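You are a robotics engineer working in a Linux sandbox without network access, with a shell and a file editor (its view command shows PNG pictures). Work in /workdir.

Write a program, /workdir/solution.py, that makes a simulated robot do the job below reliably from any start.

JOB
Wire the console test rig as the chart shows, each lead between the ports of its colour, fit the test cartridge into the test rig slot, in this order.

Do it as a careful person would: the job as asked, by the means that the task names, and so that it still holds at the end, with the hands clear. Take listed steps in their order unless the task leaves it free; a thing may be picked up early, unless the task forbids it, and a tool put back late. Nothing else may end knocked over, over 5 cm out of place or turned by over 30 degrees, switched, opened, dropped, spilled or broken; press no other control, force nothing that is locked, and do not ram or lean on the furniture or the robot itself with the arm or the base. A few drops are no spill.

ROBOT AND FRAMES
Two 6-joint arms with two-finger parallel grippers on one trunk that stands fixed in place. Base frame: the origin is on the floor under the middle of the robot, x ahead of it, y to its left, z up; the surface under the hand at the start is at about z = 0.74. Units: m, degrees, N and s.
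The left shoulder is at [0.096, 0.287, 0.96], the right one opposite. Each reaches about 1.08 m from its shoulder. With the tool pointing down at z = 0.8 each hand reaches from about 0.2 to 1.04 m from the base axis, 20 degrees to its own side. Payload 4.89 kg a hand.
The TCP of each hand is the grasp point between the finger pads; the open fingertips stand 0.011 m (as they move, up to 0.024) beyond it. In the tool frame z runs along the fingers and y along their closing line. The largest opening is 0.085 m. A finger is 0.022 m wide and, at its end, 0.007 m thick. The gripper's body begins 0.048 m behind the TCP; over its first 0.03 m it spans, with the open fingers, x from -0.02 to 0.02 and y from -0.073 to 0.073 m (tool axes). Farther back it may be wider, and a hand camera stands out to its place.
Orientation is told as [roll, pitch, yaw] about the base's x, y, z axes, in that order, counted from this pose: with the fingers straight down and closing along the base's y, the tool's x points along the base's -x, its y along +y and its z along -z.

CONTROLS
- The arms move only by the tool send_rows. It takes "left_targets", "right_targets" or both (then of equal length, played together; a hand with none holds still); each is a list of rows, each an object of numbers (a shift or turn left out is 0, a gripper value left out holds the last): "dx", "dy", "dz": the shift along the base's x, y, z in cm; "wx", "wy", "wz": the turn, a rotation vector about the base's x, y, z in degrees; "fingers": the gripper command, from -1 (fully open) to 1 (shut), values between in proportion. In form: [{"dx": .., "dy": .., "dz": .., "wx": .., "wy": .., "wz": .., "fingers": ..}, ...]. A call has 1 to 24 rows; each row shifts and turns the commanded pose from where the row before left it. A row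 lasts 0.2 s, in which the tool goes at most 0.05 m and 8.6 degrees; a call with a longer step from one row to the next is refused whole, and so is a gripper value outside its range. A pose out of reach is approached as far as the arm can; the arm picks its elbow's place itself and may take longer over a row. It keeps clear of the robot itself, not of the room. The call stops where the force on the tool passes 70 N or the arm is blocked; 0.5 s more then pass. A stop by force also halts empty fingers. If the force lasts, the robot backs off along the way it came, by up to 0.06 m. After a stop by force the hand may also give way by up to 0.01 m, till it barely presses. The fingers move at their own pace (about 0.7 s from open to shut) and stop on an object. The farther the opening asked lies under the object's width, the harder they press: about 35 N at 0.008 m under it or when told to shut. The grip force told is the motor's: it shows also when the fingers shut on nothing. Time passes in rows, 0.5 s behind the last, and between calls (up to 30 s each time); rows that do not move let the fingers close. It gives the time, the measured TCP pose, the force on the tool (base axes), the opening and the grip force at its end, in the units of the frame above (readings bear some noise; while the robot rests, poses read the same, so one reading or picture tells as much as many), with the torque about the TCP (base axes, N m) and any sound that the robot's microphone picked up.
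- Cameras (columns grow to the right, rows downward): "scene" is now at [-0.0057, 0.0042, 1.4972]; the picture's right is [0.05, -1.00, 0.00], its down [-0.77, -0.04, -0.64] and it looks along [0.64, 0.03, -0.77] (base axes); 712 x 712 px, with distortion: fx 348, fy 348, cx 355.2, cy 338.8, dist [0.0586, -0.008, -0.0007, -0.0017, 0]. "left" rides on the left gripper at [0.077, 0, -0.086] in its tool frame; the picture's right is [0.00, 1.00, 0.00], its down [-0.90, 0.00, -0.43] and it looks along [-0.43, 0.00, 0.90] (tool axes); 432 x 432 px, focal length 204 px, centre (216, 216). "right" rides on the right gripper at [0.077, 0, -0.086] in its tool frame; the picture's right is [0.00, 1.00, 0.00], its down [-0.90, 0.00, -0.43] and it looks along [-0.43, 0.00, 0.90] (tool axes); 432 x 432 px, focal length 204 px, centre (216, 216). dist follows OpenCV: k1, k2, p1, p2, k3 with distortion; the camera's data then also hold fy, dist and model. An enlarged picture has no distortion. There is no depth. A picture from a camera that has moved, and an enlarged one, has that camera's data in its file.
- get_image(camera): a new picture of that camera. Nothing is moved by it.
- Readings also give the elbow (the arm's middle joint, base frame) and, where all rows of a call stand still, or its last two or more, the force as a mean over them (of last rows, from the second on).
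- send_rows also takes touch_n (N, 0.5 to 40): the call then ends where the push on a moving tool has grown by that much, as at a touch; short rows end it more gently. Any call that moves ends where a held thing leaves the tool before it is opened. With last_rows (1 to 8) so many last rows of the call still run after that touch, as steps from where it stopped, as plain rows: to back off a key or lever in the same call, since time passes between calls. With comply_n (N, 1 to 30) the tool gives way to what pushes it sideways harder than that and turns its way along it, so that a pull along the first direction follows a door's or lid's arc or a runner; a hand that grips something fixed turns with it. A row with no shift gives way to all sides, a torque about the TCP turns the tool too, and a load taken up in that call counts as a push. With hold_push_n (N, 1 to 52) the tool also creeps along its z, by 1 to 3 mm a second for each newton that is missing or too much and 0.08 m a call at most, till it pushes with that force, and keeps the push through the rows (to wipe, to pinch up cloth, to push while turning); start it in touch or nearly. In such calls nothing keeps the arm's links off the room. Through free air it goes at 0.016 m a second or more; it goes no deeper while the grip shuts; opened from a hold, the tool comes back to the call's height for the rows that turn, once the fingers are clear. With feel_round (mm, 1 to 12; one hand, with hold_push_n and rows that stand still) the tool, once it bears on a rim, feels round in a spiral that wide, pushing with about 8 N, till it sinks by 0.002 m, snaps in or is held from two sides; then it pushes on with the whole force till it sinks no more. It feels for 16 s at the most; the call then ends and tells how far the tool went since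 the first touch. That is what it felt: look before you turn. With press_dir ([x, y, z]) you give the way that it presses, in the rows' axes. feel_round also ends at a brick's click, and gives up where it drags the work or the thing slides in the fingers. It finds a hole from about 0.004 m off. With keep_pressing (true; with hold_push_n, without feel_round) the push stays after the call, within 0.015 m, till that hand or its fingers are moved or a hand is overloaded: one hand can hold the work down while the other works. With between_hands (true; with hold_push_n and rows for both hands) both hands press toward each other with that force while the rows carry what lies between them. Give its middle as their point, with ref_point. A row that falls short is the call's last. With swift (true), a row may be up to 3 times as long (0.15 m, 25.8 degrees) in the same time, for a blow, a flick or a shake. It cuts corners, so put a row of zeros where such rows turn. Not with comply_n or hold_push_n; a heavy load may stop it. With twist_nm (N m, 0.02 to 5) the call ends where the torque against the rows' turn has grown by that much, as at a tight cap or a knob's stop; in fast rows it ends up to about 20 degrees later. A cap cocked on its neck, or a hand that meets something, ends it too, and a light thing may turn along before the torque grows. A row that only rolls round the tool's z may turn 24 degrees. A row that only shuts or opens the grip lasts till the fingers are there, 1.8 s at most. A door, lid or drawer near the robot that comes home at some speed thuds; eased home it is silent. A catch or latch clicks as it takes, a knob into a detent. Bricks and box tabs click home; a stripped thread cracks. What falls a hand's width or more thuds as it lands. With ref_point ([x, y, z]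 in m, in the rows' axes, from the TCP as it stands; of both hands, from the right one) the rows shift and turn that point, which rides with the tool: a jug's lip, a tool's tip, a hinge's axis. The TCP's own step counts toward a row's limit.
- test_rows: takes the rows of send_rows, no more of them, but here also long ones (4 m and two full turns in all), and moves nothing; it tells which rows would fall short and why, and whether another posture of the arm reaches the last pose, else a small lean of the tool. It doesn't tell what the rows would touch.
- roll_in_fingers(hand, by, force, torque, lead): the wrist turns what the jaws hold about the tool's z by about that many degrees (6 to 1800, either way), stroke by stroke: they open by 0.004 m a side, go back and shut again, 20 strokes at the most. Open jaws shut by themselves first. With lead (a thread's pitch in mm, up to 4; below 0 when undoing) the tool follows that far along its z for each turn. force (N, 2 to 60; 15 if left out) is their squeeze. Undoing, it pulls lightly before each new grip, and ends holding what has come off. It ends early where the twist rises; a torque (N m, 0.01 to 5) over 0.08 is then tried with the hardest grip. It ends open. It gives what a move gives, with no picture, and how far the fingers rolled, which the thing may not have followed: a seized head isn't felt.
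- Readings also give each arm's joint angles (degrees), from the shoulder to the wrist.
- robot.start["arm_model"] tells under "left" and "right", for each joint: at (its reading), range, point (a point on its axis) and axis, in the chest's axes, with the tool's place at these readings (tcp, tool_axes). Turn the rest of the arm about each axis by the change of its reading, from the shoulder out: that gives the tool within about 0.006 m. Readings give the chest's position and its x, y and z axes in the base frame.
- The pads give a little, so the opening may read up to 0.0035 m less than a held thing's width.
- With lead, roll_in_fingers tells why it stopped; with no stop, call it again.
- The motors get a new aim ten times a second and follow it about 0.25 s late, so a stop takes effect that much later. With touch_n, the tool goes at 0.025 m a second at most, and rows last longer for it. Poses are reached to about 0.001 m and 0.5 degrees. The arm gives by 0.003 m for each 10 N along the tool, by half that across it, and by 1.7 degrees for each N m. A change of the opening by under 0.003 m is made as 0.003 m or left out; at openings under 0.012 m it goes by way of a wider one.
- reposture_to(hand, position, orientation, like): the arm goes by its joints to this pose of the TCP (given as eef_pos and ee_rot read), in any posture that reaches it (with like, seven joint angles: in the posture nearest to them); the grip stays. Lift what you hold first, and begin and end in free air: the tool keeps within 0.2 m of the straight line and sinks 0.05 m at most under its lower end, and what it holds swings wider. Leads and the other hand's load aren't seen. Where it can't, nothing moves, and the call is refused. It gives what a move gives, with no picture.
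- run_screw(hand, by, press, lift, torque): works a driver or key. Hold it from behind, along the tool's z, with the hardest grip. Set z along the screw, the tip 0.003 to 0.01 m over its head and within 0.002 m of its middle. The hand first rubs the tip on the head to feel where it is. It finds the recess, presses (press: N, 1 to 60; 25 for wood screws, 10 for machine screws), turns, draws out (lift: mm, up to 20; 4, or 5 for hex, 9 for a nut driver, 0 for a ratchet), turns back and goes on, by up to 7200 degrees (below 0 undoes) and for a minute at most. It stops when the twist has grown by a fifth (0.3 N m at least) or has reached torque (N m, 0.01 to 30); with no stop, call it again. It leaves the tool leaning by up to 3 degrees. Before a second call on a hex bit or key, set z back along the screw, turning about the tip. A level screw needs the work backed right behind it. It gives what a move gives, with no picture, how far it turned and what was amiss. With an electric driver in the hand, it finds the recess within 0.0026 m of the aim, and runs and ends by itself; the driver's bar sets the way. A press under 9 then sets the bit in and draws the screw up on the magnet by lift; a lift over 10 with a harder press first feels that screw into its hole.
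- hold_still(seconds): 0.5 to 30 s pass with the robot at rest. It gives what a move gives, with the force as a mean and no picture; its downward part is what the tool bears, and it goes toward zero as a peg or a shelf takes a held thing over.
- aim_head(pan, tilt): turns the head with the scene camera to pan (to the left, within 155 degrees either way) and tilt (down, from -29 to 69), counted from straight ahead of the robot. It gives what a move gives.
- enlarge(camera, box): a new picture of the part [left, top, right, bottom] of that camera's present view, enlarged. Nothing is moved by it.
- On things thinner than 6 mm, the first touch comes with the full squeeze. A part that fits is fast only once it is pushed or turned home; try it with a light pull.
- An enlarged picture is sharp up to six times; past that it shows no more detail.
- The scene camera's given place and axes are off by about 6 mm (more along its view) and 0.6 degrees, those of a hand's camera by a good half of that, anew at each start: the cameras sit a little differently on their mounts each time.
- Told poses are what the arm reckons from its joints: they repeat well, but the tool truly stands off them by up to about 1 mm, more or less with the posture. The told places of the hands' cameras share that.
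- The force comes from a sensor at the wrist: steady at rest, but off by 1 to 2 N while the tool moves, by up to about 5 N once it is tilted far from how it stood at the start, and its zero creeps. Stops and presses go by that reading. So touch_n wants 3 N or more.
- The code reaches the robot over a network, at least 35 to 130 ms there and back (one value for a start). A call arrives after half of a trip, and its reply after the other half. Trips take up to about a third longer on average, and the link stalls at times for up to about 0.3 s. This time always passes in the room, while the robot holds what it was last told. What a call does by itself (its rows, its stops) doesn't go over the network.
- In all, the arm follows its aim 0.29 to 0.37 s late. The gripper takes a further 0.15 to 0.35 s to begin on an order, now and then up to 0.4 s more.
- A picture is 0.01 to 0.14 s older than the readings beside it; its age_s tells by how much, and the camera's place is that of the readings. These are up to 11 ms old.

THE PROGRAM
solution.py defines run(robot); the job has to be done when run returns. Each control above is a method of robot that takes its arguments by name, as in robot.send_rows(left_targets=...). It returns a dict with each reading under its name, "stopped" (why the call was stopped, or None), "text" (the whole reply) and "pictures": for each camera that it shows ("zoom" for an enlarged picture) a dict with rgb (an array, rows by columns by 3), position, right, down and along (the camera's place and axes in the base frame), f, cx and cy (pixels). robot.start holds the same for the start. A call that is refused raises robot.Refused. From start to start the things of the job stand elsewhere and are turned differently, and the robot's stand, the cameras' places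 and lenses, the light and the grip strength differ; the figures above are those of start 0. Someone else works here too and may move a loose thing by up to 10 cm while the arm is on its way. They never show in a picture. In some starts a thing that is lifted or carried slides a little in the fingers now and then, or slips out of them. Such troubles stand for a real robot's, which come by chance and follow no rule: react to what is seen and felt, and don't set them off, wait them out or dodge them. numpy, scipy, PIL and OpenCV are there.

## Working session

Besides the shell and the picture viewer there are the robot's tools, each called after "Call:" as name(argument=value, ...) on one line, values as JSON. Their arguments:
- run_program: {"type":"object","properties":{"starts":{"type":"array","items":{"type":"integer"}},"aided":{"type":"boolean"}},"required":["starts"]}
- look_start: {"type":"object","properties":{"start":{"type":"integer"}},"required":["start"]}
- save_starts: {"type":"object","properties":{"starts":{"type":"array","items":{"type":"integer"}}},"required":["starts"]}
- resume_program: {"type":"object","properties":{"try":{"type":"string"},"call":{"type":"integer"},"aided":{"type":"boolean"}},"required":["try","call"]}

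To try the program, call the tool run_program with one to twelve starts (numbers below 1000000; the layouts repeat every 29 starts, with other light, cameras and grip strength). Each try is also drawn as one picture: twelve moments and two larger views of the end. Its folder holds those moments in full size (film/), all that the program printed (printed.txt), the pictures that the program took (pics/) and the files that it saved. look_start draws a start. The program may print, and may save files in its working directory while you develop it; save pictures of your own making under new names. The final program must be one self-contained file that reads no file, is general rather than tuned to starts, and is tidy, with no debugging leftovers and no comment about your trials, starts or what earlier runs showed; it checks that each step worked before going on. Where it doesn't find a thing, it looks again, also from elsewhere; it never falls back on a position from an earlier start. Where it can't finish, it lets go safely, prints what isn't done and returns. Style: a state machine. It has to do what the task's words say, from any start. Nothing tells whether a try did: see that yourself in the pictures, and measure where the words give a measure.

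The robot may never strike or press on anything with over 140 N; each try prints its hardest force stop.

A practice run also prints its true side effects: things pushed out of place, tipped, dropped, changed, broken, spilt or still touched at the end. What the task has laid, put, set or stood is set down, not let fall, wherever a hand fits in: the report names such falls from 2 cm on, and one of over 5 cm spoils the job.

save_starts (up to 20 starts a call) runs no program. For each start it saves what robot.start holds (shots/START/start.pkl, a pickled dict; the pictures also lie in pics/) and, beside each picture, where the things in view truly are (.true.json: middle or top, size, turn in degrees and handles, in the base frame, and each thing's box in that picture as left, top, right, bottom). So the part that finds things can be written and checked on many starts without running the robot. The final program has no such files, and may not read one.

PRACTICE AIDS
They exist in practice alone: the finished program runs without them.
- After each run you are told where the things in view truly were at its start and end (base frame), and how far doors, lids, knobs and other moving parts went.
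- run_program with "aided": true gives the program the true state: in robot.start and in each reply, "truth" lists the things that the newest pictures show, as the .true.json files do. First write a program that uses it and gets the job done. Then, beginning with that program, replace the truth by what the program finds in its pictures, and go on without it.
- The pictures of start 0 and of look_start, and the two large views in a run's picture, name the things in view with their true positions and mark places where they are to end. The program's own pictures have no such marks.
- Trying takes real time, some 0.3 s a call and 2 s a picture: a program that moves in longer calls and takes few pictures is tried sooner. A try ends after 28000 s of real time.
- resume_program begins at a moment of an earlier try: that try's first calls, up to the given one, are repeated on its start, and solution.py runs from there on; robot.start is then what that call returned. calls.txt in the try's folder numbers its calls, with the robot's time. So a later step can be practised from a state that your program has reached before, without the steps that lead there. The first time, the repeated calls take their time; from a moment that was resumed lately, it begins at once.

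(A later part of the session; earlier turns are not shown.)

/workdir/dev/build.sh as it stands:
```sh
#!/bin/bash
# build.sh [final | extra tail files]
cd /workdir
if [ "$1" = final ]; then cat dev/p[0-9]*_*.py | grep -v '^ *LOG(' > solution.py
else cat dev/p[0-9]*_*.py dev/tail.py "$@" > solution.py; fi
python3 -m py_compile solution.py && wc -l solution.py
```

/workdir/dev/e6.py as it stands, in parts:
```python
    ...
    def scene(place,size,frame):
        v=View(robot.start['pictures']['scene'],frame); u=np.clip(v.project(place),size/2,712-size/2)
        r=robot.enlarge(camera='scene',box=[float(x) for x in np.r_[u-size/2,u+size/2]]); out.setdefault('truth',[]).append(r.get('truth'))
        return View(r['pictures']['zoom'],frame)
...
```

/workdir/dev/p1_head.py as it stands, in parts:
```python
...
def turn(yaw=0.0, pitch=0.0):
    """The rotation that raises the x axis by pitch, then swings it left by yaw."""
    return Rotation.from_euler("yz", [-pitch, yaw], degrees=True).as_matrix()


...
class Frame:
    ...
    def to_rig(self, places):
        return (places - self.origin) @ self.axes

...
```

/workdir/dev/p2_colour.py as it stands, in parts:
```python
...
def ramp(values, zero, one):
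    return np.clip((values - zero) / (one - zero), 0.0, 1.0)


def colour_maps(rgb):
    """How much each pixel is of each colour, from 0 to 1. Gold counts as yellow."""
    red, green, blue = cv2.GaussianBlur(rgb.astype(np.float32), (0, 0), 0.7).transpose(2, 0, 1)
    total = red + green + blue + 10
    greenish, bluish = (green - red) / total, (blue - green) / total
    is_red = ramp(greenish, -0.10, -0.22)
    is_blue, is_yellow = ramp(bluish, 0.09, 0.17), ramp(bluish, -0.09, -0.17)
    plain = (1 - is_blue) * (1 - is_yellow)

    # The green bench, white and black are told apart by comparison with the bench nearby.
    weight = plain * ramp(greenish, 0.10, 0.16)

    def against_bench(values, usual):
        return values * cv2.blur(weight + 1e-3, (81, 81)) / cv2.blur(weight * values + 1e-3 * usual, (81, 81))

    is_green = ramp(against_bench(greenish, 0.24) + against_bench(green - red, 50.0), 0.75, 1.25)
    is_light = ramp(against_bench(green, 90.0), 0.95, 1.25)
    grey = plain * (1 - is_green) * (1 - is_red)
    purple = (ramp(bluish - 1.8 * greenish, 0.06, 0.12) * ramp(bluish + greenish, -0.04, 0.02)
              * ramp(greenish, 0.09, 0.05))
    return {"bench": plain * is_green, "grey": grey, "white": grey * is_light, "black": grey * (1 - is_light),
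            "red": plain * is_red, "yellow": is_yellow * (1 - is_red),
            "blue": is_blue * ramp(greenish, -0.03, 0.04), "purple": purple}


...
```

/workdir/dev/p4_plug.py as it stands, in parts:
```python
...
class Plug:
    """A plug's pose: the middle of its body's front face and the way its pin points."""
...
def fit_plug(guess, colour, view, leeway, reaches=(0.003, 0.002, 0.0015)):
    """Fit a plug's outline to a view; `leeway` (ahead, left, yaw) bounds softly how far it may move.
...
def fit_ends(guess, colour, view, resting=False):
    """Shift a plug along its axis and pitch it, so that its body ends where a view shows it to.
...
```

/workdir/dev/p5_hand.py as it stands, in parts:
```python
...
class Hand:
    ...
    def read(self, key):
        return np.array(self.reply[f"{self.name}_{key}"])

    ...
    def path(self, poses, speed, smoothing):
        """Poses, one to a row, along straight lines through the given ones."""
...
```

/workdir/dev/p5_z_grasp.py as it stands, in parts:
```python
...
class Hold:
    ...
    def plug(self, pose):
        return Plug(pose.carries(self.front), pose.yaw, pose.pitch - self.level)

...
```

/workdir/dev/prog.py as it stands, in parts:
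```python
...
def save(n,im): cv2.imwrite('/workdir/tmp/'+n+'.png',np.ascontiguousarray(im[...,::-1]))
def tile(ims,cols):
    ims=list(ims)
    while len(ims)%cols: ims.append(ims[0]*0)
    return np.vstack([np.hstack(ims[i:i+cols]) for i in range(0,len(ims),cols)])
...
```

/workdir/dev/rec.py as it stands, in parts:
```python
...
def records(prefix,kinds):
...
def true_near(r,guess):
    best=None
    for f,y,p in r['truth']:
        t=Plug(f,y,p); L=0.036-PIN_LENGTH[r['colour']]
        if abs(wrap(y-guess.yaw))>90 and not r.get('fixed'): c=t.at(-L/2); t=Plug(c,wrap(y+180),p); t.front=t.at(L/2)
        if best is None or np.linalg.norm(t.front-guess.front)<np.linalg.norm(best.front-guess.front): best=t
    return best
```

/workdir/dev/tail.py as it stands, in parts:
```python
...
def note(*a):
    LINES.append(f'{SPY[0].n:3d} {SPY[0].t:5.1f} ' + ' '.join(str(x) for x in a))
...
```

View /workdir/tmp/a.png

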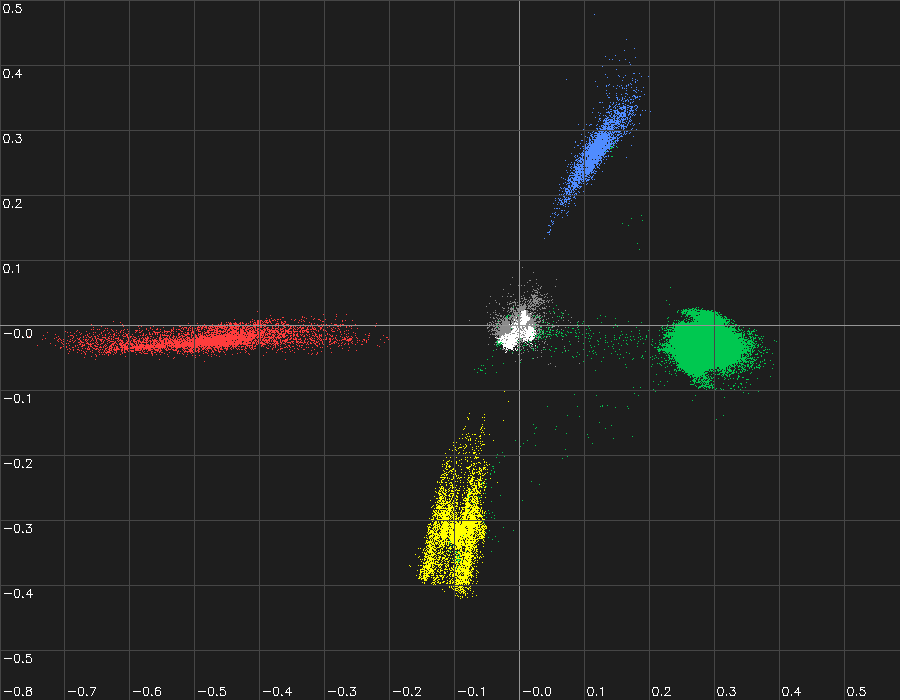

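```bash
cd /workdir; python3 - <<'E'
p='dev/p2_colour.py'; s=open(p).read()
s=s.replace('''    is_red = ramp(greenish, -0.10, -0.22)
    is_blue, is_yellow = ramp(bluish, 0.09, 0.17), ramp(bluish, -0.09, -0.17)
''','''    is_red = ramp(greenish - 0.5 * np.minimum(bluish, 0), -0.10, -0.22)
    is_yellow = ramp(bluish + 0.6 * np.maximum(greenish, 0), -0.09, -0.17)
    is_blue = ramp(bluish, 0.09, 0.17)
''')
open(p,'w').write(s)
E
cat > dev/t6.py <<'E'
from rec import *
from collections import defaultdict
R=records(sys.argv[1],('close','inhand')); S=defaultdict(list)
for r in R:
    g=Plug(*r['guess']); v=r['view']; c=r['colour']
    if r['kind']=='close':
        p,_,_=fit_plug(g,c,v,(0.003,0.002,4.0)); p=fit_ends(p,c,v,resting=True); p,rim,sides=fit_plug(p,c,v,(0.0001,0.001,3.0),(0.0015,))
    else:
        p=fit_ends(g,c,v); _,rim,sides=fit_plug(p,c,v,(0.001,0.001,1.0))
    t=true_near(r,p)
    if t is None: continue
    e=(p.front-t.front)@turn(p.yaw)*1000
    S[r['kind'],c].append([*e,p.pitch-t.pitch,rim,sides,t.pitch,g.pitch-t.pitch])
    if abs(p.pitch-t.pitch)>5 or rim<.3 or sides<.4: print(r['run'],r['kind'],c,os.path.basename(v.file)[:3],e.round(1),round(p.pitch-t.pitch,1),rim,round(sides,2),'true',t.pitch)
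for k in sorted(S):
    a=np.array(S[k]); print(k,len(a),'med',np.median(a,0).round(1),'sd',a.std(0).round(1))
E
cd dev; python3 t6.py 015 | tail -42
cat > x4.py <<'E'

import time
class Trial(Job):
    def __init__(s, robot):
        super().__init__(robot); s.leads = [l for l in s.leads if l.colour in ('white', 'yellow', 'blue')]
    def choose_lead(s):
        if s.lead and s.lead.seated: s.leads.remove(s.lead)
        return super().choose_lead() if s.leads else None
    def watch(s):
        rows = []
        for i in range(14):
            r = s.robot.get_image(camera='scene'); time.sleep(0.1 if i < 10 else 1.25)
            f = s.hold.plug(s.hand.actual).front
            ps = [s.hand.frame.to_rig(np.array(t['centre'])) for t in r['truth'] if 'plug' in t['name'] and 0.752 < t['centre'][2] < 1.0]
            ps = [p for p in ps if np.linalg.norm(p[:2] - f[:2]) < 0.14]
            rows.append((min(ps, key=lambda p: np.linalg.norm(p[:2] - f[:2])) - f) * 1000 if ps else [0, 0, 0])
        note('SWING', s.lead.colour, *[str(np.array(rows)[:, k].round().astype(int).tolist()) for k in (0, 1)], round(np.array(rows)[:, 2].min()))
_LOG = LOG
def LOG(kind, *a):
    if kind == 'hang': a[0].watch()
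    _LOG(kind, *a)
E
cd ..; dev/build.sh dev/x4.py
```

```text
015_start0 close yellow 150 [-12.3   1.3  11.2] 20.0 0.0 0.48 true 0
015_start0 close yellow 154 [-12.4   1.3  11.2] 20.0 0.0 0.48 true 0
015_start0 close yellow 159 [-12.3   1.6  11.2] 20.0 0.0 0.5 true 0
015_start0 close yellow 163 [-12.6   1.2  11.2] 20.0 0.0 0.48 true 0
015_start0 close yellow 167 [-12.4   1.3  11.2] 20.0 0.0 0.5 true 0
015_start0 close yellow 172 [-12.2   1.1  11.2] 20.0 0.0 0.48 true 0
015_start0 close yellow 176 [-12.2   1.1  11.2] 20.0 0.0 0.48 true 0
015_start0 close yellow 181 [-12.    1.1  11.2] 20.0 0.0 0.48 true 0
015_start0 close yellow 185 [-12.1   1.2  11.2] 20.0 0.0 0.5 true 0
015_start0 close yellow 189 [-12.3   1.4  11.2] 20.0 0.0 0.5 true 0
015_start0 close yellow 194 [-12.4   1.3  11.2] 20.0 0.0 0.5 true 0
015_start0 close yellow 198 [-12.4   1.2  11.2] 20.0 0.0 0.48 true 0
015_start0 close yellow 202 [-12.2   1.4  11.2] 20.0 0.0 0.48 true 0
015_start0 close yellow 207 [-12.1   1.4  11.2] 20.0 0.0 0.5 true 0
015_start10 inhand white 082 [ 1.  -1.9 -0.4] -0.9 1.0 0.4 true 6
015_start10 close black 196 [1.3 0.8 2.1] 5.1 1.0 1.0 true 0
015_start10 inhand black 206 [ 1.8 -0.6  0.1] -1.0 1.0 0.35 true 0
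015_start10 inhand black 228 [ 2.2 -0.1  0.5] -1.0 0.8 0.33 true 3
015_start10 inhand black 239 [1.2 0.3 0.8] -1.0 0.8 0.31 true 6
015_start4 close black 242 [ 0.4 -0.1  1.4] 5.4 1.0 0.98 true 0
015_start4 close black 263 [ 0.3 -0.3  1.3] 5.2 1.0 1.0 true 0
015_start5 inhand white 057 [-0.4 -0.3 -0.2] -0.5 1.0 0.4 true 5
015_start5 inhand white 082 [ 1.7 -0.6 -1.1] -0.6 1.0 0.38 true 5
015_start5 inhand yellow 287 [ 8.7  3.7 -3.1] 8.9 0.8 0.9 true 5
015_start7 close black 198 [-0.8  0.8  2.2] 5.4 1.0 1.0 true 0
015_start7 inhand black 230 [ 0.8 -0.   0.9] 0.8 0.7 0.29 true 2
('close', 'black') 26 med [ 0.5 -0.1  0.7  2.7  1.   1.   0.   0. ] sd [0.7 0.7 1.  1.5 0.  0.  0.8 0.8]
('close', 'blue') 21 med [ 1.  -0.1 -0.1 -0.3  1.   1.   0.   0. ] sd [0.7 1.  0.4 0.6 0.  0.  2.3 2.3]
('close', 'red') 24 med [ 0.9 -0.5  0.   0.6  1.   1.   0.   0. ] sd [0.7 0.8 1.2 0.5 0.  0.  2.2 2.2]
('close', 'white') 24 med [ 1.  -0.2 -0.2 -0.8  1.   1.   0.   0. ] sd [0.7 0.7 0.4 0.8 0.  0.  0.2 0.2]
('close', 'yellow') 47 med [-0.1 -0.2  0.7  1.1  0.8  1.   0.   0. ] sd [6.2 1.6 5.2 8.8 0.4 0.2 5.  5. ]
('inhand', 'black') 26 med [ 1.1  0.1 -0.3 -1.   0.8  0.6  3.5  1.4] sd [1.5 2.  1.  0.7 0.1 0.2 4.2 2.3]
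('inhand', 'blue') 35 med [ 1.4  0.1 -0.2 -0.4  1.   0.9 -5.  -0.9] sd [0.9 0.7 0.7 1.3 0.  0.1 4.4 2.6]
('inhand', 'red') 26 med [ 1.1 -0.1 -0.5  0.4  1.   0.9  5.   0.1] sd [0.9 1.3 1.2 0.6 0.  0.  6.9 0.9]
('inhand', 'white') 24 med [ 1.2 -0.  -0.3 -0.6  1.   0.6  5.  -0.9] sd [0.9 0.7 0.5 0.9 0.1 0.1 9.6 1. ]
('inhand', 'yellow') 51 med [ 1.4 -0.1  0.   0.   0.9  0.9  4.  -0.2] sd [1.3 1.  1.  1.6 0.1 0.  9.6 1.8]
1600 solution.py
```

Call:
run_program(starts=[0,1,5,8], aided=true)

```text
start 0: the program ran to its end; ended at 224 s after 148 calls; force stops 0; side effects: none; picture: runs/016_start0/film.png
truly, at the start (base frame, m): patch lead middle [0.655, 0.533, 0.743]; power plug middle [0.749, 0.554, 0.746], turned -90.0 degrees; power plug middle [0.749, 0.512, 0.746], turned -90.0 degrees; patch lead middle [0.656, 0.601, 0.743]; phono plug middle [0.748, 0.622, 0.746], turned -90.0 degrees; phono plug middle [0.748, 0.58, 0.746], turned -90.0 degrees; patch lead middle [0.795, 0.581, 0.746]; phono plug middle [0.848, 0.573, 0.746], turned -125.0 degrees; phono plug middle [0.824, 0.539, 0.746], turned -125.0 degrees; patch lead middle [0.583, -0.475, 0.743]; phono plug middle [0.659, -0.417, 0.746], turned -65.0 degrees; phono plug middle [0.677, -0.455, 0.746], turned -65.0 degrees; patch lead middle [0.756, -0.552, 0.743]; monitor plug middle [0.84, -0.502, 0.746], turned -72.0 degrees; monitor plug middle [0.854, -0.542, 0.746], turned -72.0 degrees; test cartridge middle [0.818, 0.417, 0.785], turned -1.0 degrees
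truly, at the end (base frame, m): patch lead middle [0.655, 0.533, 0.743]; power plug middle [0.748, 0.554, 0.746], turned -90.0 degrees; power plug middle [0.749, 0.512, 0.746], turned -90.0 degrees; patch lead middle [0.656, 0.602, 0.743]; phono plug middle [0.748, 0.622, 0.746], turned -90.0 degrees; phono plug middle [0.748, 0.585, 0.746], turned -87.0 degrees; patch lead middle [0.709, 0.032, 0.773]; phono plug middle [0.722, 0.119, 0.748], turned -45.0 degrees; phono plug middle [0.77, -0.002, 0.784], turned -91.0 degrees; patch lead middle [0.686, 0.035, 0.752]; phono plug middle [0.771, 0.125, 0.784], turned -89.0 degrees; phono plug middle [0.724, -0.101, 0.746], turned -156.0 degrees; patch lead middle [0.664, -0.224, 0.752]; monitor plug middle [0.77, -0.146, 0.784], turned -91.0 degrees; monitor plug middle [0.664, -0.373, 0.746], turned -173.0 degrees; test cartridge middle [0.818, 0.417, 0.785], turned -1.0 degrees
{'survey': 1, 'find_plug': 4, 'take_plug': 4, 'push_plug': 3}

start 1: the program ran to its end; ended at 232 s after 154 calls; force stops 0; side effects: none; picture: runs/016_start1/film.png
truly, at the start (base frame, m): patch lead middle [0.447, 0.495, 0.743]; power plug middle [0.543, 0.497, 0.746], turned -101.0 degrees; power plug middle [0.535, 0.456, 0.746], turned -101.0 degrees; patch lead middle [0.506, 0.551, 0.743]; phono plug middle [0.598, 0.572, 0.746], turned -90.0 degrees; phono plug middle [0.598, 0.53, 0.746], turned -90.0 degrees; patch lead middle [0.759, 0.477, 0.743]; phono plug middle [0.821, 0.549, 0.746], turned -54.0 degrees; phono plug middle [0.846, 0.516, 0.746], turned -54.0 degrees; patch lead middle [0.557, -0.486, 0.743]; phono plug middle [0.651, -0.506, 0.746], turned -114.0 degrees; phono plug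 middle [0.634, -0.544, 0.746], turned -114.0 degrees; patch lead middle [0.436, -0.583, 0.743]; monitor plug middle [0.53, -0.557, 0.746], turned -86.0 degrees; monitor plug middle [0.533, -0.599, 0.746], turned -86.0 degrees; test cartridge middle [0.627, 0.387, 0.785], turned -2.0 degrees
truly, at the end (base frame, m): patch lead middle [0.447, 0.495, 0.743]; power plug middle [0.543, 0.497, 0.746], turned -101.0 degrees; power plug middle [0.535, 0.456, 0.746], turned -101.0 degrees; patch lead middle [0.506, 0.551, 0.743]; phono plug middle [0.598, 0.572, 0.746], turned -90.0 degrees; phono plug middle [0.598, 0.53, 0.746], turned -90.0 degrees; patch lead middle [0.485, 0.05, 0.753]; phono plug middle [0.53, 0.183, 0.746], turned -28.0 degrees; phono plug middle [0.571, -0.032, 0.784], turned -92.0 degrees; patch lead middle [0.488, 0.013, 0.752]; phono plug middle [0.575, 0.096, 0.783], turned -91.0 degrees; phono plug middle [0.528, -0.125, 0.746], turned -155.0 degrees; patch lead middle [0.539, -0.3, 0.759]; monitor plug middle [0.57, -0.176, 0.784], turned -92.0 degrees; monitor plug middle [0.588, -0.458, 0.748], turned -179.0 degrees; test cartridge middle [0.627, 0.387, 0.785], turned -2.0 degrees
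{'survey': 1, 'find_plug': 3, 'take_plug': 3, 'push_plug': 4}

start 5: the program ran to its end; ended at 208 s after 144 calls; force stops 0; side effects: none; picture: runs/016_start5/film.png
truly, at the start (base frame, m): patch lead middle [0.498, 0.421, 0.743]; power plug middle [0.566, 0.489, 0.746], turned -58.0 degrees; power plug middle [0.588, 0.453, 0.746], turned -58.0 degrees; patch lead middle [0.456, 0.551, 0.743]; phono plug middle [0.548, 0.572, 0.746], turned -90.0 degrees; phono plug middle [0.548, 0.53, 0.746], turned -90.0 degrees; patch lead middle [0.671, 0.418, 0.743]; phono plug middle [0.753, 0.437, 0.746], turned -71.0 degrees; phono plug middle [0.767, 0.398, 0.746], turned -71.0 degrees; patch lead middle [0.402, -0.518, 0.743]; phono plug middle [0.491, -0.484, 0.746], turned -82.0 degrees; phono plug middle [0.498, -0.529, 0.747], turned -83.0 degrees; patch lead middle [0.54, -0.535, 0.743]; monitor plug middle [0.636, -0.519, 0.746], turned -92.0 degrees; monitor plug middle [0.634, -0.561, 0.746], turned -92.0 degrees; test cartridge middle [0.587, 0.363, 0.785], turned 0.0 degrees
truly, at the end (base frame, m): patch lead middle [0.498, 0.421, 0.743]; power plug middle [0.566, 0.489, 0.746], turned -58.0 degrees; power plug middle [0.588, 0.453, 0.746], turned -58.0 degrees; patch lead middle [0.456, 0.551, 0.743]; phono plug middle [0.548, 0.572, 0.746], turned -90.0 degrees; phono plug middle [0.548, 0.53, 0.746], turned -90.0 degrees; patch lead middle [0.44, 0.021, 0.753]; phono plug middle [0.444, 0.155, 0.746], turned 3.0 degrees; phono plug middle [0.542, -0.057, 0.784], turned -90.0 degrees; patch lead middle [0.455, -0.014, 0.752]; phono plug middle [0.542, 0.071, 0.784], turned -89.0 degrees; phono plug middle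 [0.494, -0.153, 0.746], turned -156.0 degrees; patch lead middle [0.452, -0.282, 0.752]; monitor plug middle [0.544, -0.201, 0.784], turned -91.0 degrees; monitor plug middle [0.493, -0.421, 0.746], turned -154.0 degrees; test cartridge middle [0.587, 0.363, 0.785], turned 0.0 degrees
{'survey': 1, 'find_plug': 3, 'take_plug': 3, 'push_plug': 3}

start 8: the program ran to its end; ended at 209 s after 144 calls; force stops 0; side effects: none; picture: runs/016_start8/film.png
truly, at the start (base frame, m): patch lead middle [0.562, 0.526, 0.743]; power plug middle [0.653, 0.556, 0.746], turned -85.0 degrees; power plug middle [0.657, 0.514, 0.746], turned -85.0 degrees; patch lead middle [0.459, 0.616, 0.742]; phono plug middle [0.554, 0.621, 0.746], turned -100.0 degrees; phono plug middle [0.547, 0.579, 0.746], turned -100.0 degrees; patch lead middle [0.779, 0.518, 0.743]; phono plug middle [0.859, 0.568, 0.746], turned -71.0 degrees; phono plug middle [0.874, 0.529, 0.746], turned -70.0 degrees; patch lead middle [0.686, -0.512, 0.743]; phono plug middle [0.779, -0.49, 0.746], turned -89.0 degrees; phono plug middle [0.779, -0.532, 0.746], turned -89.0 degrees; patch lead middle [0.615, -0.485, 0.745]; monitor plug middle [0.712, -0.471, 0.746], turned -94.0 degrees; monitor plug middle [0.709, -0.513, 0.746], turned -96.0 degrees; test cartridge middle [0.717, 0.424, 0.785], turned -8.0 degrees
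truly, at the end (base frame, m): patch lead middle [0.562, 0.526, 0.743]; power plug middle [0.653, 0.556, 0.746], turned -85.0 degrees; power plug middle [0.657, 0.514, 0.746], turned -85.0 degrees; patch lead middle [0.459, 0.616, 0.742]; phono plug middle [0.554, 0.621, 0.746], turned -100.0 degrees; phono plug middle [0.547, 0.579, 0.746], turned -100.0 degrees; patch lead middle [0.535, 0.105, 0.753]; phono plug middle [0.592, 0.233, 0.746], turned -33.0 degrees; phono plug middle [0.614, 0.014, 0.784], turned -99.0 degrees; patch lead middle [0.531, 0.071, 0.751]; phono plug middle [0.632, 0.141, 0.783], turned -98.0 degrees; phono plug middle [0.543, -0.073, 0.746], turned -166.0 degrees; patch lead middle [0.478, -0.139, 0.708]; monitor plug middle [0.596, -0.129, 0.784], turned -98.0 degrees; monitor plug middle [0.462, -0.155, 0.561], turned -173.0 degrees; test cartridge middle [0.717, 0.424, 0.785], turned -8.0 degrees
{'survey': 1, 'find_plug': 3, 'take_plug': 3, 'push_plug': 3}
```

```bash
cd /workdir; grep -h SWING runs/016_start*/log.txt | cut -c11- | tr -d ','; cat > dev/t5.py <<'E'
from rec import *
R=records('015',('found',))
sel=[r for r in R if r['run'] in('015_start8',) and r['colour']=='blue'][1:3]+[r for r in R if r['run'] in('015_start1',) and r['colour']=='blue'][1:2]+[r for r in R if r['run']=='015_start9' and r['colour']=='yellow'][1:2]
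ims=[r['view'].rgb for r in sel]
for s in (8,1):
    z=sorted(glob.glob(f'/workdir/runs/016_start{s}/pics/*scene.png'))
    for f in (z[-1],z[-15]): ims.append(cv2.resize(cv2.imread(f)[180:420,230:470+0,::-1] if f!=z[-1] else cv2.imread(f)[180:420,400:640,::-1],(432,432)))
save('a',cv2.resize(tile(ims,4),None,fx=.8,fy=.8,interpolation=cv2.INTER_AREA))
E
cd dev; python3 t5.py
```

```text
SWING white [0 -111 -11 -22 -117 0 -75 -6 -49 -136 0 -109 -93 -86] [0 -32 -17 7 6 0 -28 -13 6 1 0 -11 -11 -9] -290
SWING yellow [-55 -43 -48 -50 -52 -53 -54 -54 -55 -55 -55 -55 -55 -55] [1 33 29 25 23 21 19 18 17 17 17 17 17 17] -156
SWING blue [-13 -83 0 -81 -23 -61 -130 -120 -57 -34 -88 -122 -109 -76] [-65 -59 0 45 -37 -73 -11 56 28 -52 -64 -15 28 42] -287
SWING white [-69 -72 -73 -76 -77 -78 -79 -79 -80 -80 -81 -82 -82 -82] [-53 -47 -41 -37 -34 -31 -28 -26 -24 -22 -20 -13 -13 -13] -289
SWING yellow [-36 -44 -49 -54 -58 -61 -64 -67 -68 -70 -72 -78 -78 -78] [-6 -4 -3 -2 0 1 2 2 3 3 4 6 6 6] -279
SWING blue [-96 -94 -93 -91 -91 -91 -90 -89 -89 -88 -88 -87 -87 -87] [-67 -57 -49 -42 -37 -32 -29 -26 -23 -21 -19 -13 -13 -13] -289
SWING white [-110 -107 -104 -101 -99 -98 -96 -95 -94 -93 -92 -87 -87 -87] [-56 -48 -43 -38 -35 -31 -29 -27 -25 -22 -20 -13 -12 -12] -285
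SWING yellow [-19 -27 -35 -41 -46 -50 -53 -56 -58 -60 -62 -70 -70 -70] [19 20 21 21 22 22 22 23 23 23 23 23 23 23] -270
SWING blue [-62 -65 -68 -70 -72 -75 -76 -76 -77 -78 -78 -80 -80 -80] [-52 -44 -38 -33 -29 -24 -22 -20 -18 -17 -15 -12 -12 -12] -287
SWING white [-25 -33 -39 -44 -49 -53 -57 -59 -62 -64 -67 -74 -75 -75] [7 5 3 2 0 0 -2 -2 -2 -3 -4 -6 -6 -6] -292
SWING yellow [-31 -38 -45 -50 -54 -58 -61 -63 -66 -67 -69 -77 -78 -78] [12 12 11 12 11 11 10 10 10 10 10 9 9 9] -281
SWING blue [0 -137 -129 -122 -117 -112 -107 -104 -101 -99 -97 -89 -88 -88] [0 -8 -8 -8 -9 -9 -9 -10 -10 -9 -10 -10 -10 -10] -289
```

View /workdir/tmp/a.png

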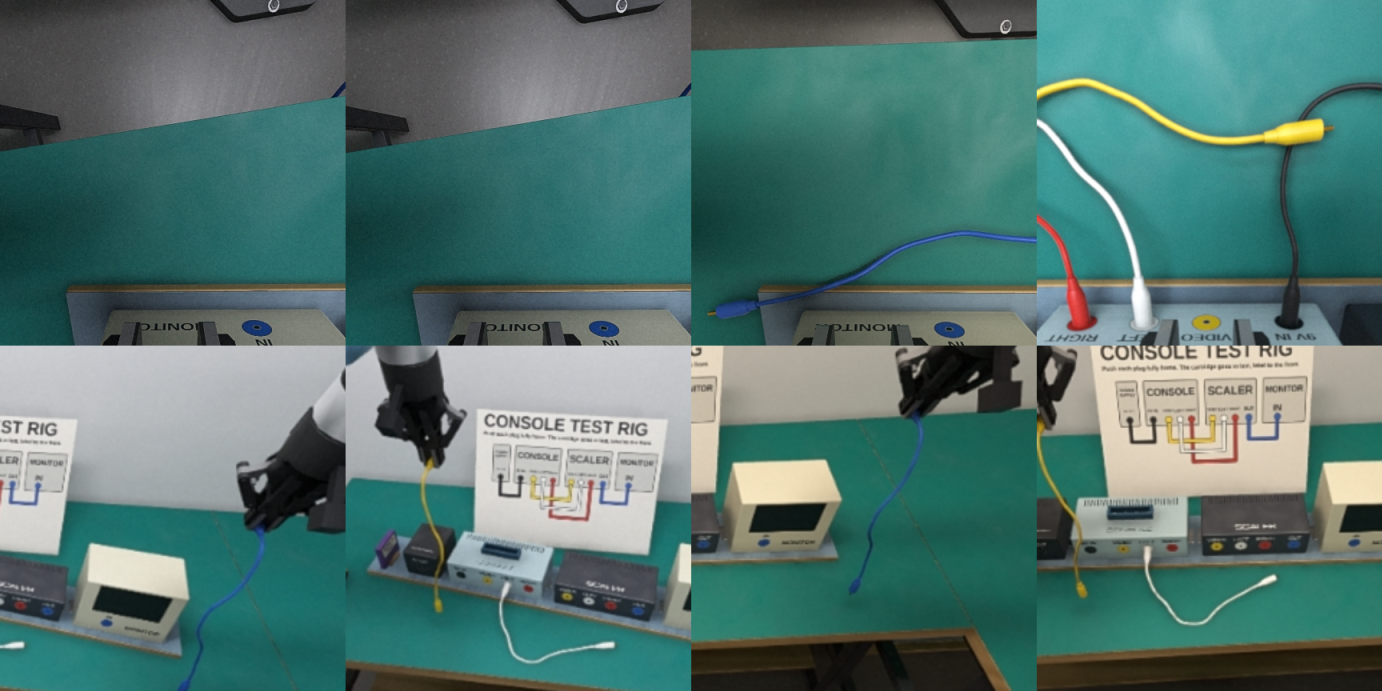

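```bash
cd /workdir; cat dev/build.sh; wc -l dev/p*.py dev/tail.py; cat dev/p1_head.py dev/p2_colour.py dev/p3_rig.py
```

```text
#!/bin/bash
# build.sh [final | extra tail files]
cd /workdir
if [ "$1" = final ]; then cat dev/p[0-9]*_*.py | grep -v '^ *LOG(' > solution.py
else cat dev/p[0-9]*_*.py dev/tail.py "$@" > solution.py; fi
python3 -m py_compile solution.py && wc -l solution.py
  177 dev/p1_head.py
   44 dev/p2_colour.py
   93 dev/p3_rig.py
  197 dev/p4_plug.py
   74 dev/p4_z_cartridge.py
  234 dev/p5_hand.py
   85 dev/p5_z_grasp.py
  599 dev/p6_job.py
   21 dev/prog.py
   76 dev/tail.py
 1600 total
"""Wire the console test rig, then fit the test cartridge.

The program is a state machine (class Job). It finds the rig by its coloured ports,
calibrates each hand's camera on them, plugs in the five leads one plug at a time,
inspects the wiring and fits the cartridge with its label to the front.

Unless a name says otherwise, places are in the rig frame: x runs into the rig from
the plane of its ports, y along the row of ports to the left, z up from the floor.
Lengths are in metres, angles in degrees, forces in newtons.
"""
from dataclasses import dataclass
from functools import cache, cached_property
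from itertools import combinations, product

import cv2
import numpy as np
from scipy.optimize import least_squares, minimize
from scipy.spatial.transform import Rotation

# ------------------------------------------------------------------ the rig and its parts

BENCH_Z = 0.740
BOARD_Z = 0.754
PORT_Z = 0.784
PORT_RADIUS = 0.0105
# The two ports (left, right) that the chart joins with the lead of each colour.
PORTS = {
    "yellow": (0.1466, -0.0267),
    "white": (0.1016, -0.0717),
    "red": (0.0564, -0.1168),
    "black": (0.2985, 0.2066),
    "blue": (-0.1707, -0.2839),
}
PIN_LENGTH = {"yellow": 0.009, "white": 0.009, "red": 0.009, "black": 0.010, "blue": 0.014}
BODY_LENGTH = {"yellow": 0.0365, "white": 0.0372, "red": 0.0361, "black": 0.0346, "blue": 0.0366}
PLUG_LENGTH = 0.036
PLUG_RADIUS = 0.006
# A plug's radius (second row) at distances behind its front face (first row).
PLUG_PROFILE = ((0.0, 0.020, 0.027, 0.0271, 0.036), (0.006, 0.006, 0.0045, 0.004, 0.0032))
LYING_Z = BENCH_Z + PLUG_RADIUS
GRIP_BEHIND = 0.016        # the fingers' middle stands this far behind a plug's front face
RIM_POINTS = 10
SLOT = np.array([0.0555, 0.131, 0.830])            # the middle of the slot's mouth
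SLOT_DEPTH = 0.014
CARTRIDGE_SIZE = np.array([0.012, 0.070, 0.062])   # its thickness, width and height
# Boxes as (lowest corner, highest corner).
BENCH = ((-1.0, -1.0, 0.0), (1.0, 1.0, BENCH_Z))
BOARD = ((-0.015, -0.431, BENCH_Z), (0.113, 0.435, BOARD_Z))
SUPPLY = ((0.0, 0.260, BOARD_Z), (0.100, 0.336, 0.820))
CONSOLE = ((0.0, 0.030, BOARD_Z), (0.115, 0.233, 0.816))
SCALER = ((0.0, -0.200, BOARD_Z), (0.115, 0.000, 0.816))
MONITOR = ((0.0, -0.390, BOARD_Z), (0.100, -0.225, 0.888))
COLLAR = ((0.042, 0.089, 0.816), (0.069, 0.173, 0.830))
CHART = ((0.190, -0.210, BENCH_Z), (0.300, 0.210, 1.010))
HOLDER = ((0.009, 0.382, BOARD_Z), (0.051, 0.405, 0.765))
STORED_CARTRIDGE = ((-0.006, 0.386, BOARD_Z), (0.066, 0.401, 0.817))
SEATED_PLUGS = tuple(((-0.055, y - 0.007, 0.765), (0.0, y + 0.007, 0.791)) for ys in PORTS.values() for y in ys)
BARE_RIG = (BOARD, SUPPLY, CONSOLE, SCALER, MONITOR, COLLAR, HOLDER, CHART)
RIG = (*BARE_RIG, STORED_CARTRIDGE)
WIRED_RIG = (*BARE_RIG, *SEATED_PLUGS, BENCH)

# ------------------------------------------------------------------ the robot

MAX_OPENING = 0.085
FINGERTIP = 0.024          # how far the nearly shut fingertips stand beyond the TCP
FINGER_WIDTH = 0.022
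FINGER_THICKNESS = 0.007
FINGER_LINK = 0.057        # the fingers swing on links this long, so their tips draw back as they open
# The gripper's body, its camera and the wrist, as boxes in the tool frame.
TOOL_BODY = (((-0.020, -0.070, -0.095), (0.020, 0.070, -0.045)),
             ((-0.055, -0.045, -0.160), (0.040, 0.045, -0.080)),
             ((0.060, -0.022, -0.120), (0.101, 0.022, -0.082)),
             ((-0.060, -0.060, -0.300), (0.060, 0.060, -0.160)))
ROW_TIME = 0.2
TRAVEL_Z = 0.94            # at this height the gripper passes over the rig
POINTING_DOWN = np.diag([-1.0, 1.0, -1.0])
X, Y, Z = np.eye(3)


# ------------------------------------------------------------------ geometry

def turn(yaw=0.0, pitch=0.0):
    """The rotation that raises the x axis by pitch, then swings it left by yaw."""
    return Rotation.from_euler("yz", [-pitch, yaw], degrees=True).as_matrix()


def tool_axes(yaw, pitch):
    """The axes of a tool whose fingers lean forward from straight down by pitch."""
    return turn(yaw, pitch) @ POINTING_DOWN


def wrap(angle):
    return (angle + 180.0) % 360.0 - 180.0


def unit(vector):
    return vector / np.linalg.norm(vector)


def point(x, y, z):
    return np.array([x, y, z], float)


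def port_at(y):
    return point(0.0, y, PORT_Z)


def box_points(box, count=2):
    """A lattice of places that fills a box; its corners if the count is two."""
    return np.stack(np.meshgrid(*np.linspace(*box, count).T), axis=-1).reshape(-1, 3)


class Frame:
    """Where the rig frame lies in the base frame."""

    def __init__(self, origin=(0.0, 0.0, 0.0), yaw=0.0):
        self.origin, self.yaw, self.axes = np.array(origin, float), yaw, turn(yaw)

    def to_base(self, places):
        return self.origin + places @ self.axes.T

    def to_rig(self, places):
        return (places - self.origin) @ self.axes

    def then(self, other):
        """The frame that lies at `other` within this one."""
        return Frame(self.to_base(other.origin), self.yaw + other.yaw)


class View:
    """An undistorted picture with its camera's place.

    `mount` (shift and rotation vector, in the camera's axes) corrects the told place.
    """

    def __init__(self, picture, frame, mount=np.zeros(6)):
        told = np.column_stack([picture[k] for k in ("right", "down", "along")])
        self.picture = picture
        self.rgb = picture["rgb"]
        self.f = picture["f"]
        self.centre = np.array([picture["cx"], picture["cy"]]) - 0.5
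        self.position = frame.to_rig(picture["position"] + told @ mount[:3])
        self.axes = frame.axes.T @ told @ Rotation.from_rotvec(mount[3:]).as_matrix()

    @cached_property
    def colours(self):
        return colour_maps(self.rgb)

    def project(self, places):
        local = (np.asarray(places) - self.position) @ self.axes
        return self.centre + self.f * local[..., :2] / np.maximum(local[..., 2:], 1e-3)

    def ray(self, pixel):
        return unit(self.axes @ np.append((pixel - self.centre) / self.f, 1.0))

    def at_height(self, pixel, z):
        ray = self.ray(pixel)
        return self.position + ray * (z - self.position[2]) / ray[2]

    def shows(self, places, border=0):
        pixels = self.project(places)
        return np.all((pixels >= border) & (pixels <= len(self.rgb) - 1 - border), axis=-1)

    def sample(self, image, places):
        """The values of `image` (laid out like the picture) at a 2-D grid of places."""
        pixels = self.project(places).astype(np.float32)
        return cv2.remap(image, pixels[..., 0], pixels[..., 1], cv2.INTER_LINEAR)

    def covered_by(self, boxes):
        """A mask of the pixels that the boxes cover."""
        mask = np.zeros(self.rgb.shape[:2], np.uint8)
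        for box in boxes:
            pixels = np.clip(self.project(box_points(box)), -1e5, 1e5).round().astype(np.int32)
            cv2.fillConvexPoly(mask, cv2.convexHull(pixels), 1)
        return mask.astype(bool)



# ------------------------------------------------------------------ colours

def ramp(values, zero, one):
    return np.clip((values - zero) / (one - zero), 0.0, 1.0)


def colour_maps(rgb):
    """How much each pixel is of each colour, from 0 to 1. Gold counts as yellow."""
    red, green, blue = cv2.GaussianBlur(rgb.astype(np.float32), (0, 0), 0.7).transpose(2, 0, 1)
    total = red + green + blue + 10
    greenish, bluish = (green - red) / total, (blue - green) / total
    is_red = ramp(greenish - 0.5 * np.minimum(bluish, 0), -0.10, -0.22)
    is_yellow = ramp(bluish + 0.6 * np.maximum(greenish, 0), -0.09, -0.17)
    is_blue = ramp(bluish, 0.09, 0.17)
    plain = (1 - is_blue) * (1 - is_yellow)

    # The green bench, white and black are told apart by comparison with the bench nearby.
    weight = plain * ramp(greenish, 0.10, 0.16)

    def against_bench(values, usual):
        return values * cv2.blur(weight + 1e-3, (81, 81)) / cv2.blur(weight * values + 1e-3 * usual, (81, 81))

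    is_green = ramp(against_bench(greenish, 0.24) + against_bench(green - red, 50.0), 0.75, 1.25)
    is_light = ramp(against_bench(green, 90.0), 0.95, 1.25)
    grey = plain * (1 - is_green) * (1 - is_red)
    purple = (ramp(bluish - 1.8 * greenish, 0.06, 0.12) * ramp(bluish + greenish, -0.04, 0.02)
              * ramp(greenish, 0.09, 0.05))
    return {"bench": plain * is_green, "grey": grey, "white": grey * is_light, "black": grey * (1 - is_light),
            "red": plain * is_red, "yellow": is_yellow * (1 - is_red),
            "blue": is_blue * ramp(greenish, -0.03, 0.04), "purple": purple}


def disc(diameter):
    return cv2.getStructuringElement(cv2.MORPH_ELLIPSE, (diameter, diameter))


def largest_patch(mask):
    """The (column, row) of each cell in the largest patch of a mask; none if it has only specks."""
    mask = cv2.morphologyEx(mask.astype(np.uint8), cv2.MORPH_OPEN, np.ones((3, 3), np.uint8))
    _, labels, stats, _ = cv2.connectedComponentsWithStats(mask)
    return np.argwhere(labels.T == 1 + np.argmax(np.r_[stats[1:, cv2.CC_STAT_AREA], 0]))


# ------------------------------------------------------------------ finding the rig

def find_rig(view):
    """The rig's frame within the view's frame, from its coloured ports, or None."""
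    matches = []
    for colour in ("yellow", "red", "blue"):
        _, _, stats, centres = cv2.connectedComponentsWithStats((view.colours[colour] > 0.5).astype(np.uint8))
        for (_, _, _, _, area), centre in zip(stats[1:], centres[1:]):
            if view.ray(centre)[2] > -0.1:
                continue
            place = view.at_height(centre, PORT_Z)
            full = np.pi * (view.f * PORT_RADIUS / np.linalg.norm(place - view.position)) ** 2
            if 0.2 * full < area < 2.0 * full:
                matches += [(y, place[:2]) for y in PORTS[colour]]
    ys = np.array([y for y, _ in matches])
    places = np.array([place for _, place in matches])
    best, most = None, 3
    for i, j in combinations(range(len(ys)), 2):
        if abs(ys[i] - ys[j]) < 0.08:
            continue
        row = (places[i] - places[j]) / (ys[i] - ys[j])
        if abs(np.linalg.norm(row) - 1) > 0.08 or row[1] < 0.7:
            continue
        agree = np.linalg.norm(places[i] + np.outer(ys - ys[i], row) - places, axis=1) < 0.008
        if len(set(ys[agree])) > most:
            best, most = agree, len(set(ys[agree]))
    if best is None:
        return None
    row, origin = np.polyfit(ys[best], places[best], 1)
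    return Frame((*origin, 0.0), np.degrees(np.arctan2(-row[0], row[1])))


def find_port(view, y):
    """The pixel at the middle of a port, found by its point symmetry, or None."""
    step, half = 0.00025, 90
    across, up = np.meshgrid(*[np.arange(-half, half + 1) * step] * 2)
    grid = port_at(y) + across[..., None] * Y + up[..., None] * Z
    if not view.shows(port_at(y) + 0.014 * np.array([Y, -Y, Z, -Z])).all():
        return None
    patch = cv2.GaussianBlur(view.sample(view.rgb, grid).astype(np.float32), (0, 0), 1.5)
    disc = np.hypot(*np.mgrid[-48:49, -48:49]) <= 48

    def asymmetry(shift):
        part = cv2.getRectSubPix(patch, disc.shape, (half + shift[0], half + shift[1]))
        spread = part[disc].var(axis=0).sum() + 1.0
        return ((part - part[::-1, ::-1])[disc] ** 2).sum(axis=1).mean() / (2 * spread)

    start = np.array(min(((i, j) for i in range(-32, 33, 4) for j in range(-32, 33, 4)), key=asymmetry), float)
    found = minimize(asymmetry, start, method="Nelder-Mead",
                     options={"xatol": 0.05, "initial_simplex": start + [[0, 0], [2, 0], [0, 2]]})
    if found.fun > 0.12:
        return None
    return view.project(port_at(y) + step * (found.x[0] * Y + found.x[1] * Z))


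def adjust(frame, sightings):
    """The rig frame and camera mount that best explain (picture, port y, pixel) sightings.

    Also gives each sighting's miss at the port.
    """
    def solved(values):
        return frame.then(Frame(values[:3], np.degrees(values[3]))), values[4:]

    def misses(values):
        result = []
        for picture, y, pixel in sightings:
            view = View(picture, *solved(values))
            distance = np.linalg.norm(port_at(y) - view.position)
            result.append((view.project(port_at(y)) - pixel) * distance / view.f)
        return np.array(result)

    spread = np.array([0.05, 0.05, 0.001, 0.05] + [0.003] * 3 + [0.006] * 3)
    fit = least_squares(lambda v: np.r_[misses(v).ravel() / 0.0003, v / spread],
                        np.zeros(10), loss="soft_l1", x_scale=0.001)
    return *solved(fit.x), np.linalg.norm(misses(fit.x), axis=1)



def find_slot(view):
    """The rig's frame within the view's frame, from the slot's dark collar seen from above, or None."""
    step = 0.00025
    back, left = np.arange(-100, 101) * step, np.arange(-240, 241) * step
    plan = view.sample(np.ascontiguousarray(view.rgb[..., 0]), SLOT + left[:, None, None] * Y + back[:, None] * X)
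    cells = largest_patch(cv2.threshold(plan, 0, 1, cv2.THRESH_BINARY_INV + cv2.THRESH_OTSU)[1])
    if not len(cells):
        return None
    corners = cv2.boxPoints(cv2.minAreaRect(cells.astype(np.int32))) * step + (back[0], left[0])
    short, long = sorted(np.diff(corners[:3], axis=0), key=np.linalg.norm)
    LOG('collar', np.linalg.norm([short, long], axis=1))
    if abs(np.linalg.norm([short, long], axis=1) - np.ptp(COLLAR, axis=0)[:2]).max() > 0.0025:
        return None
    yaw = -np.degrees(np.arctan(long[0] / long[1]))
    return Frame(SLOT + np.append(corners.mean(axis=0), 0.0) - turn(yaw) @ SLOT, yaw)
```

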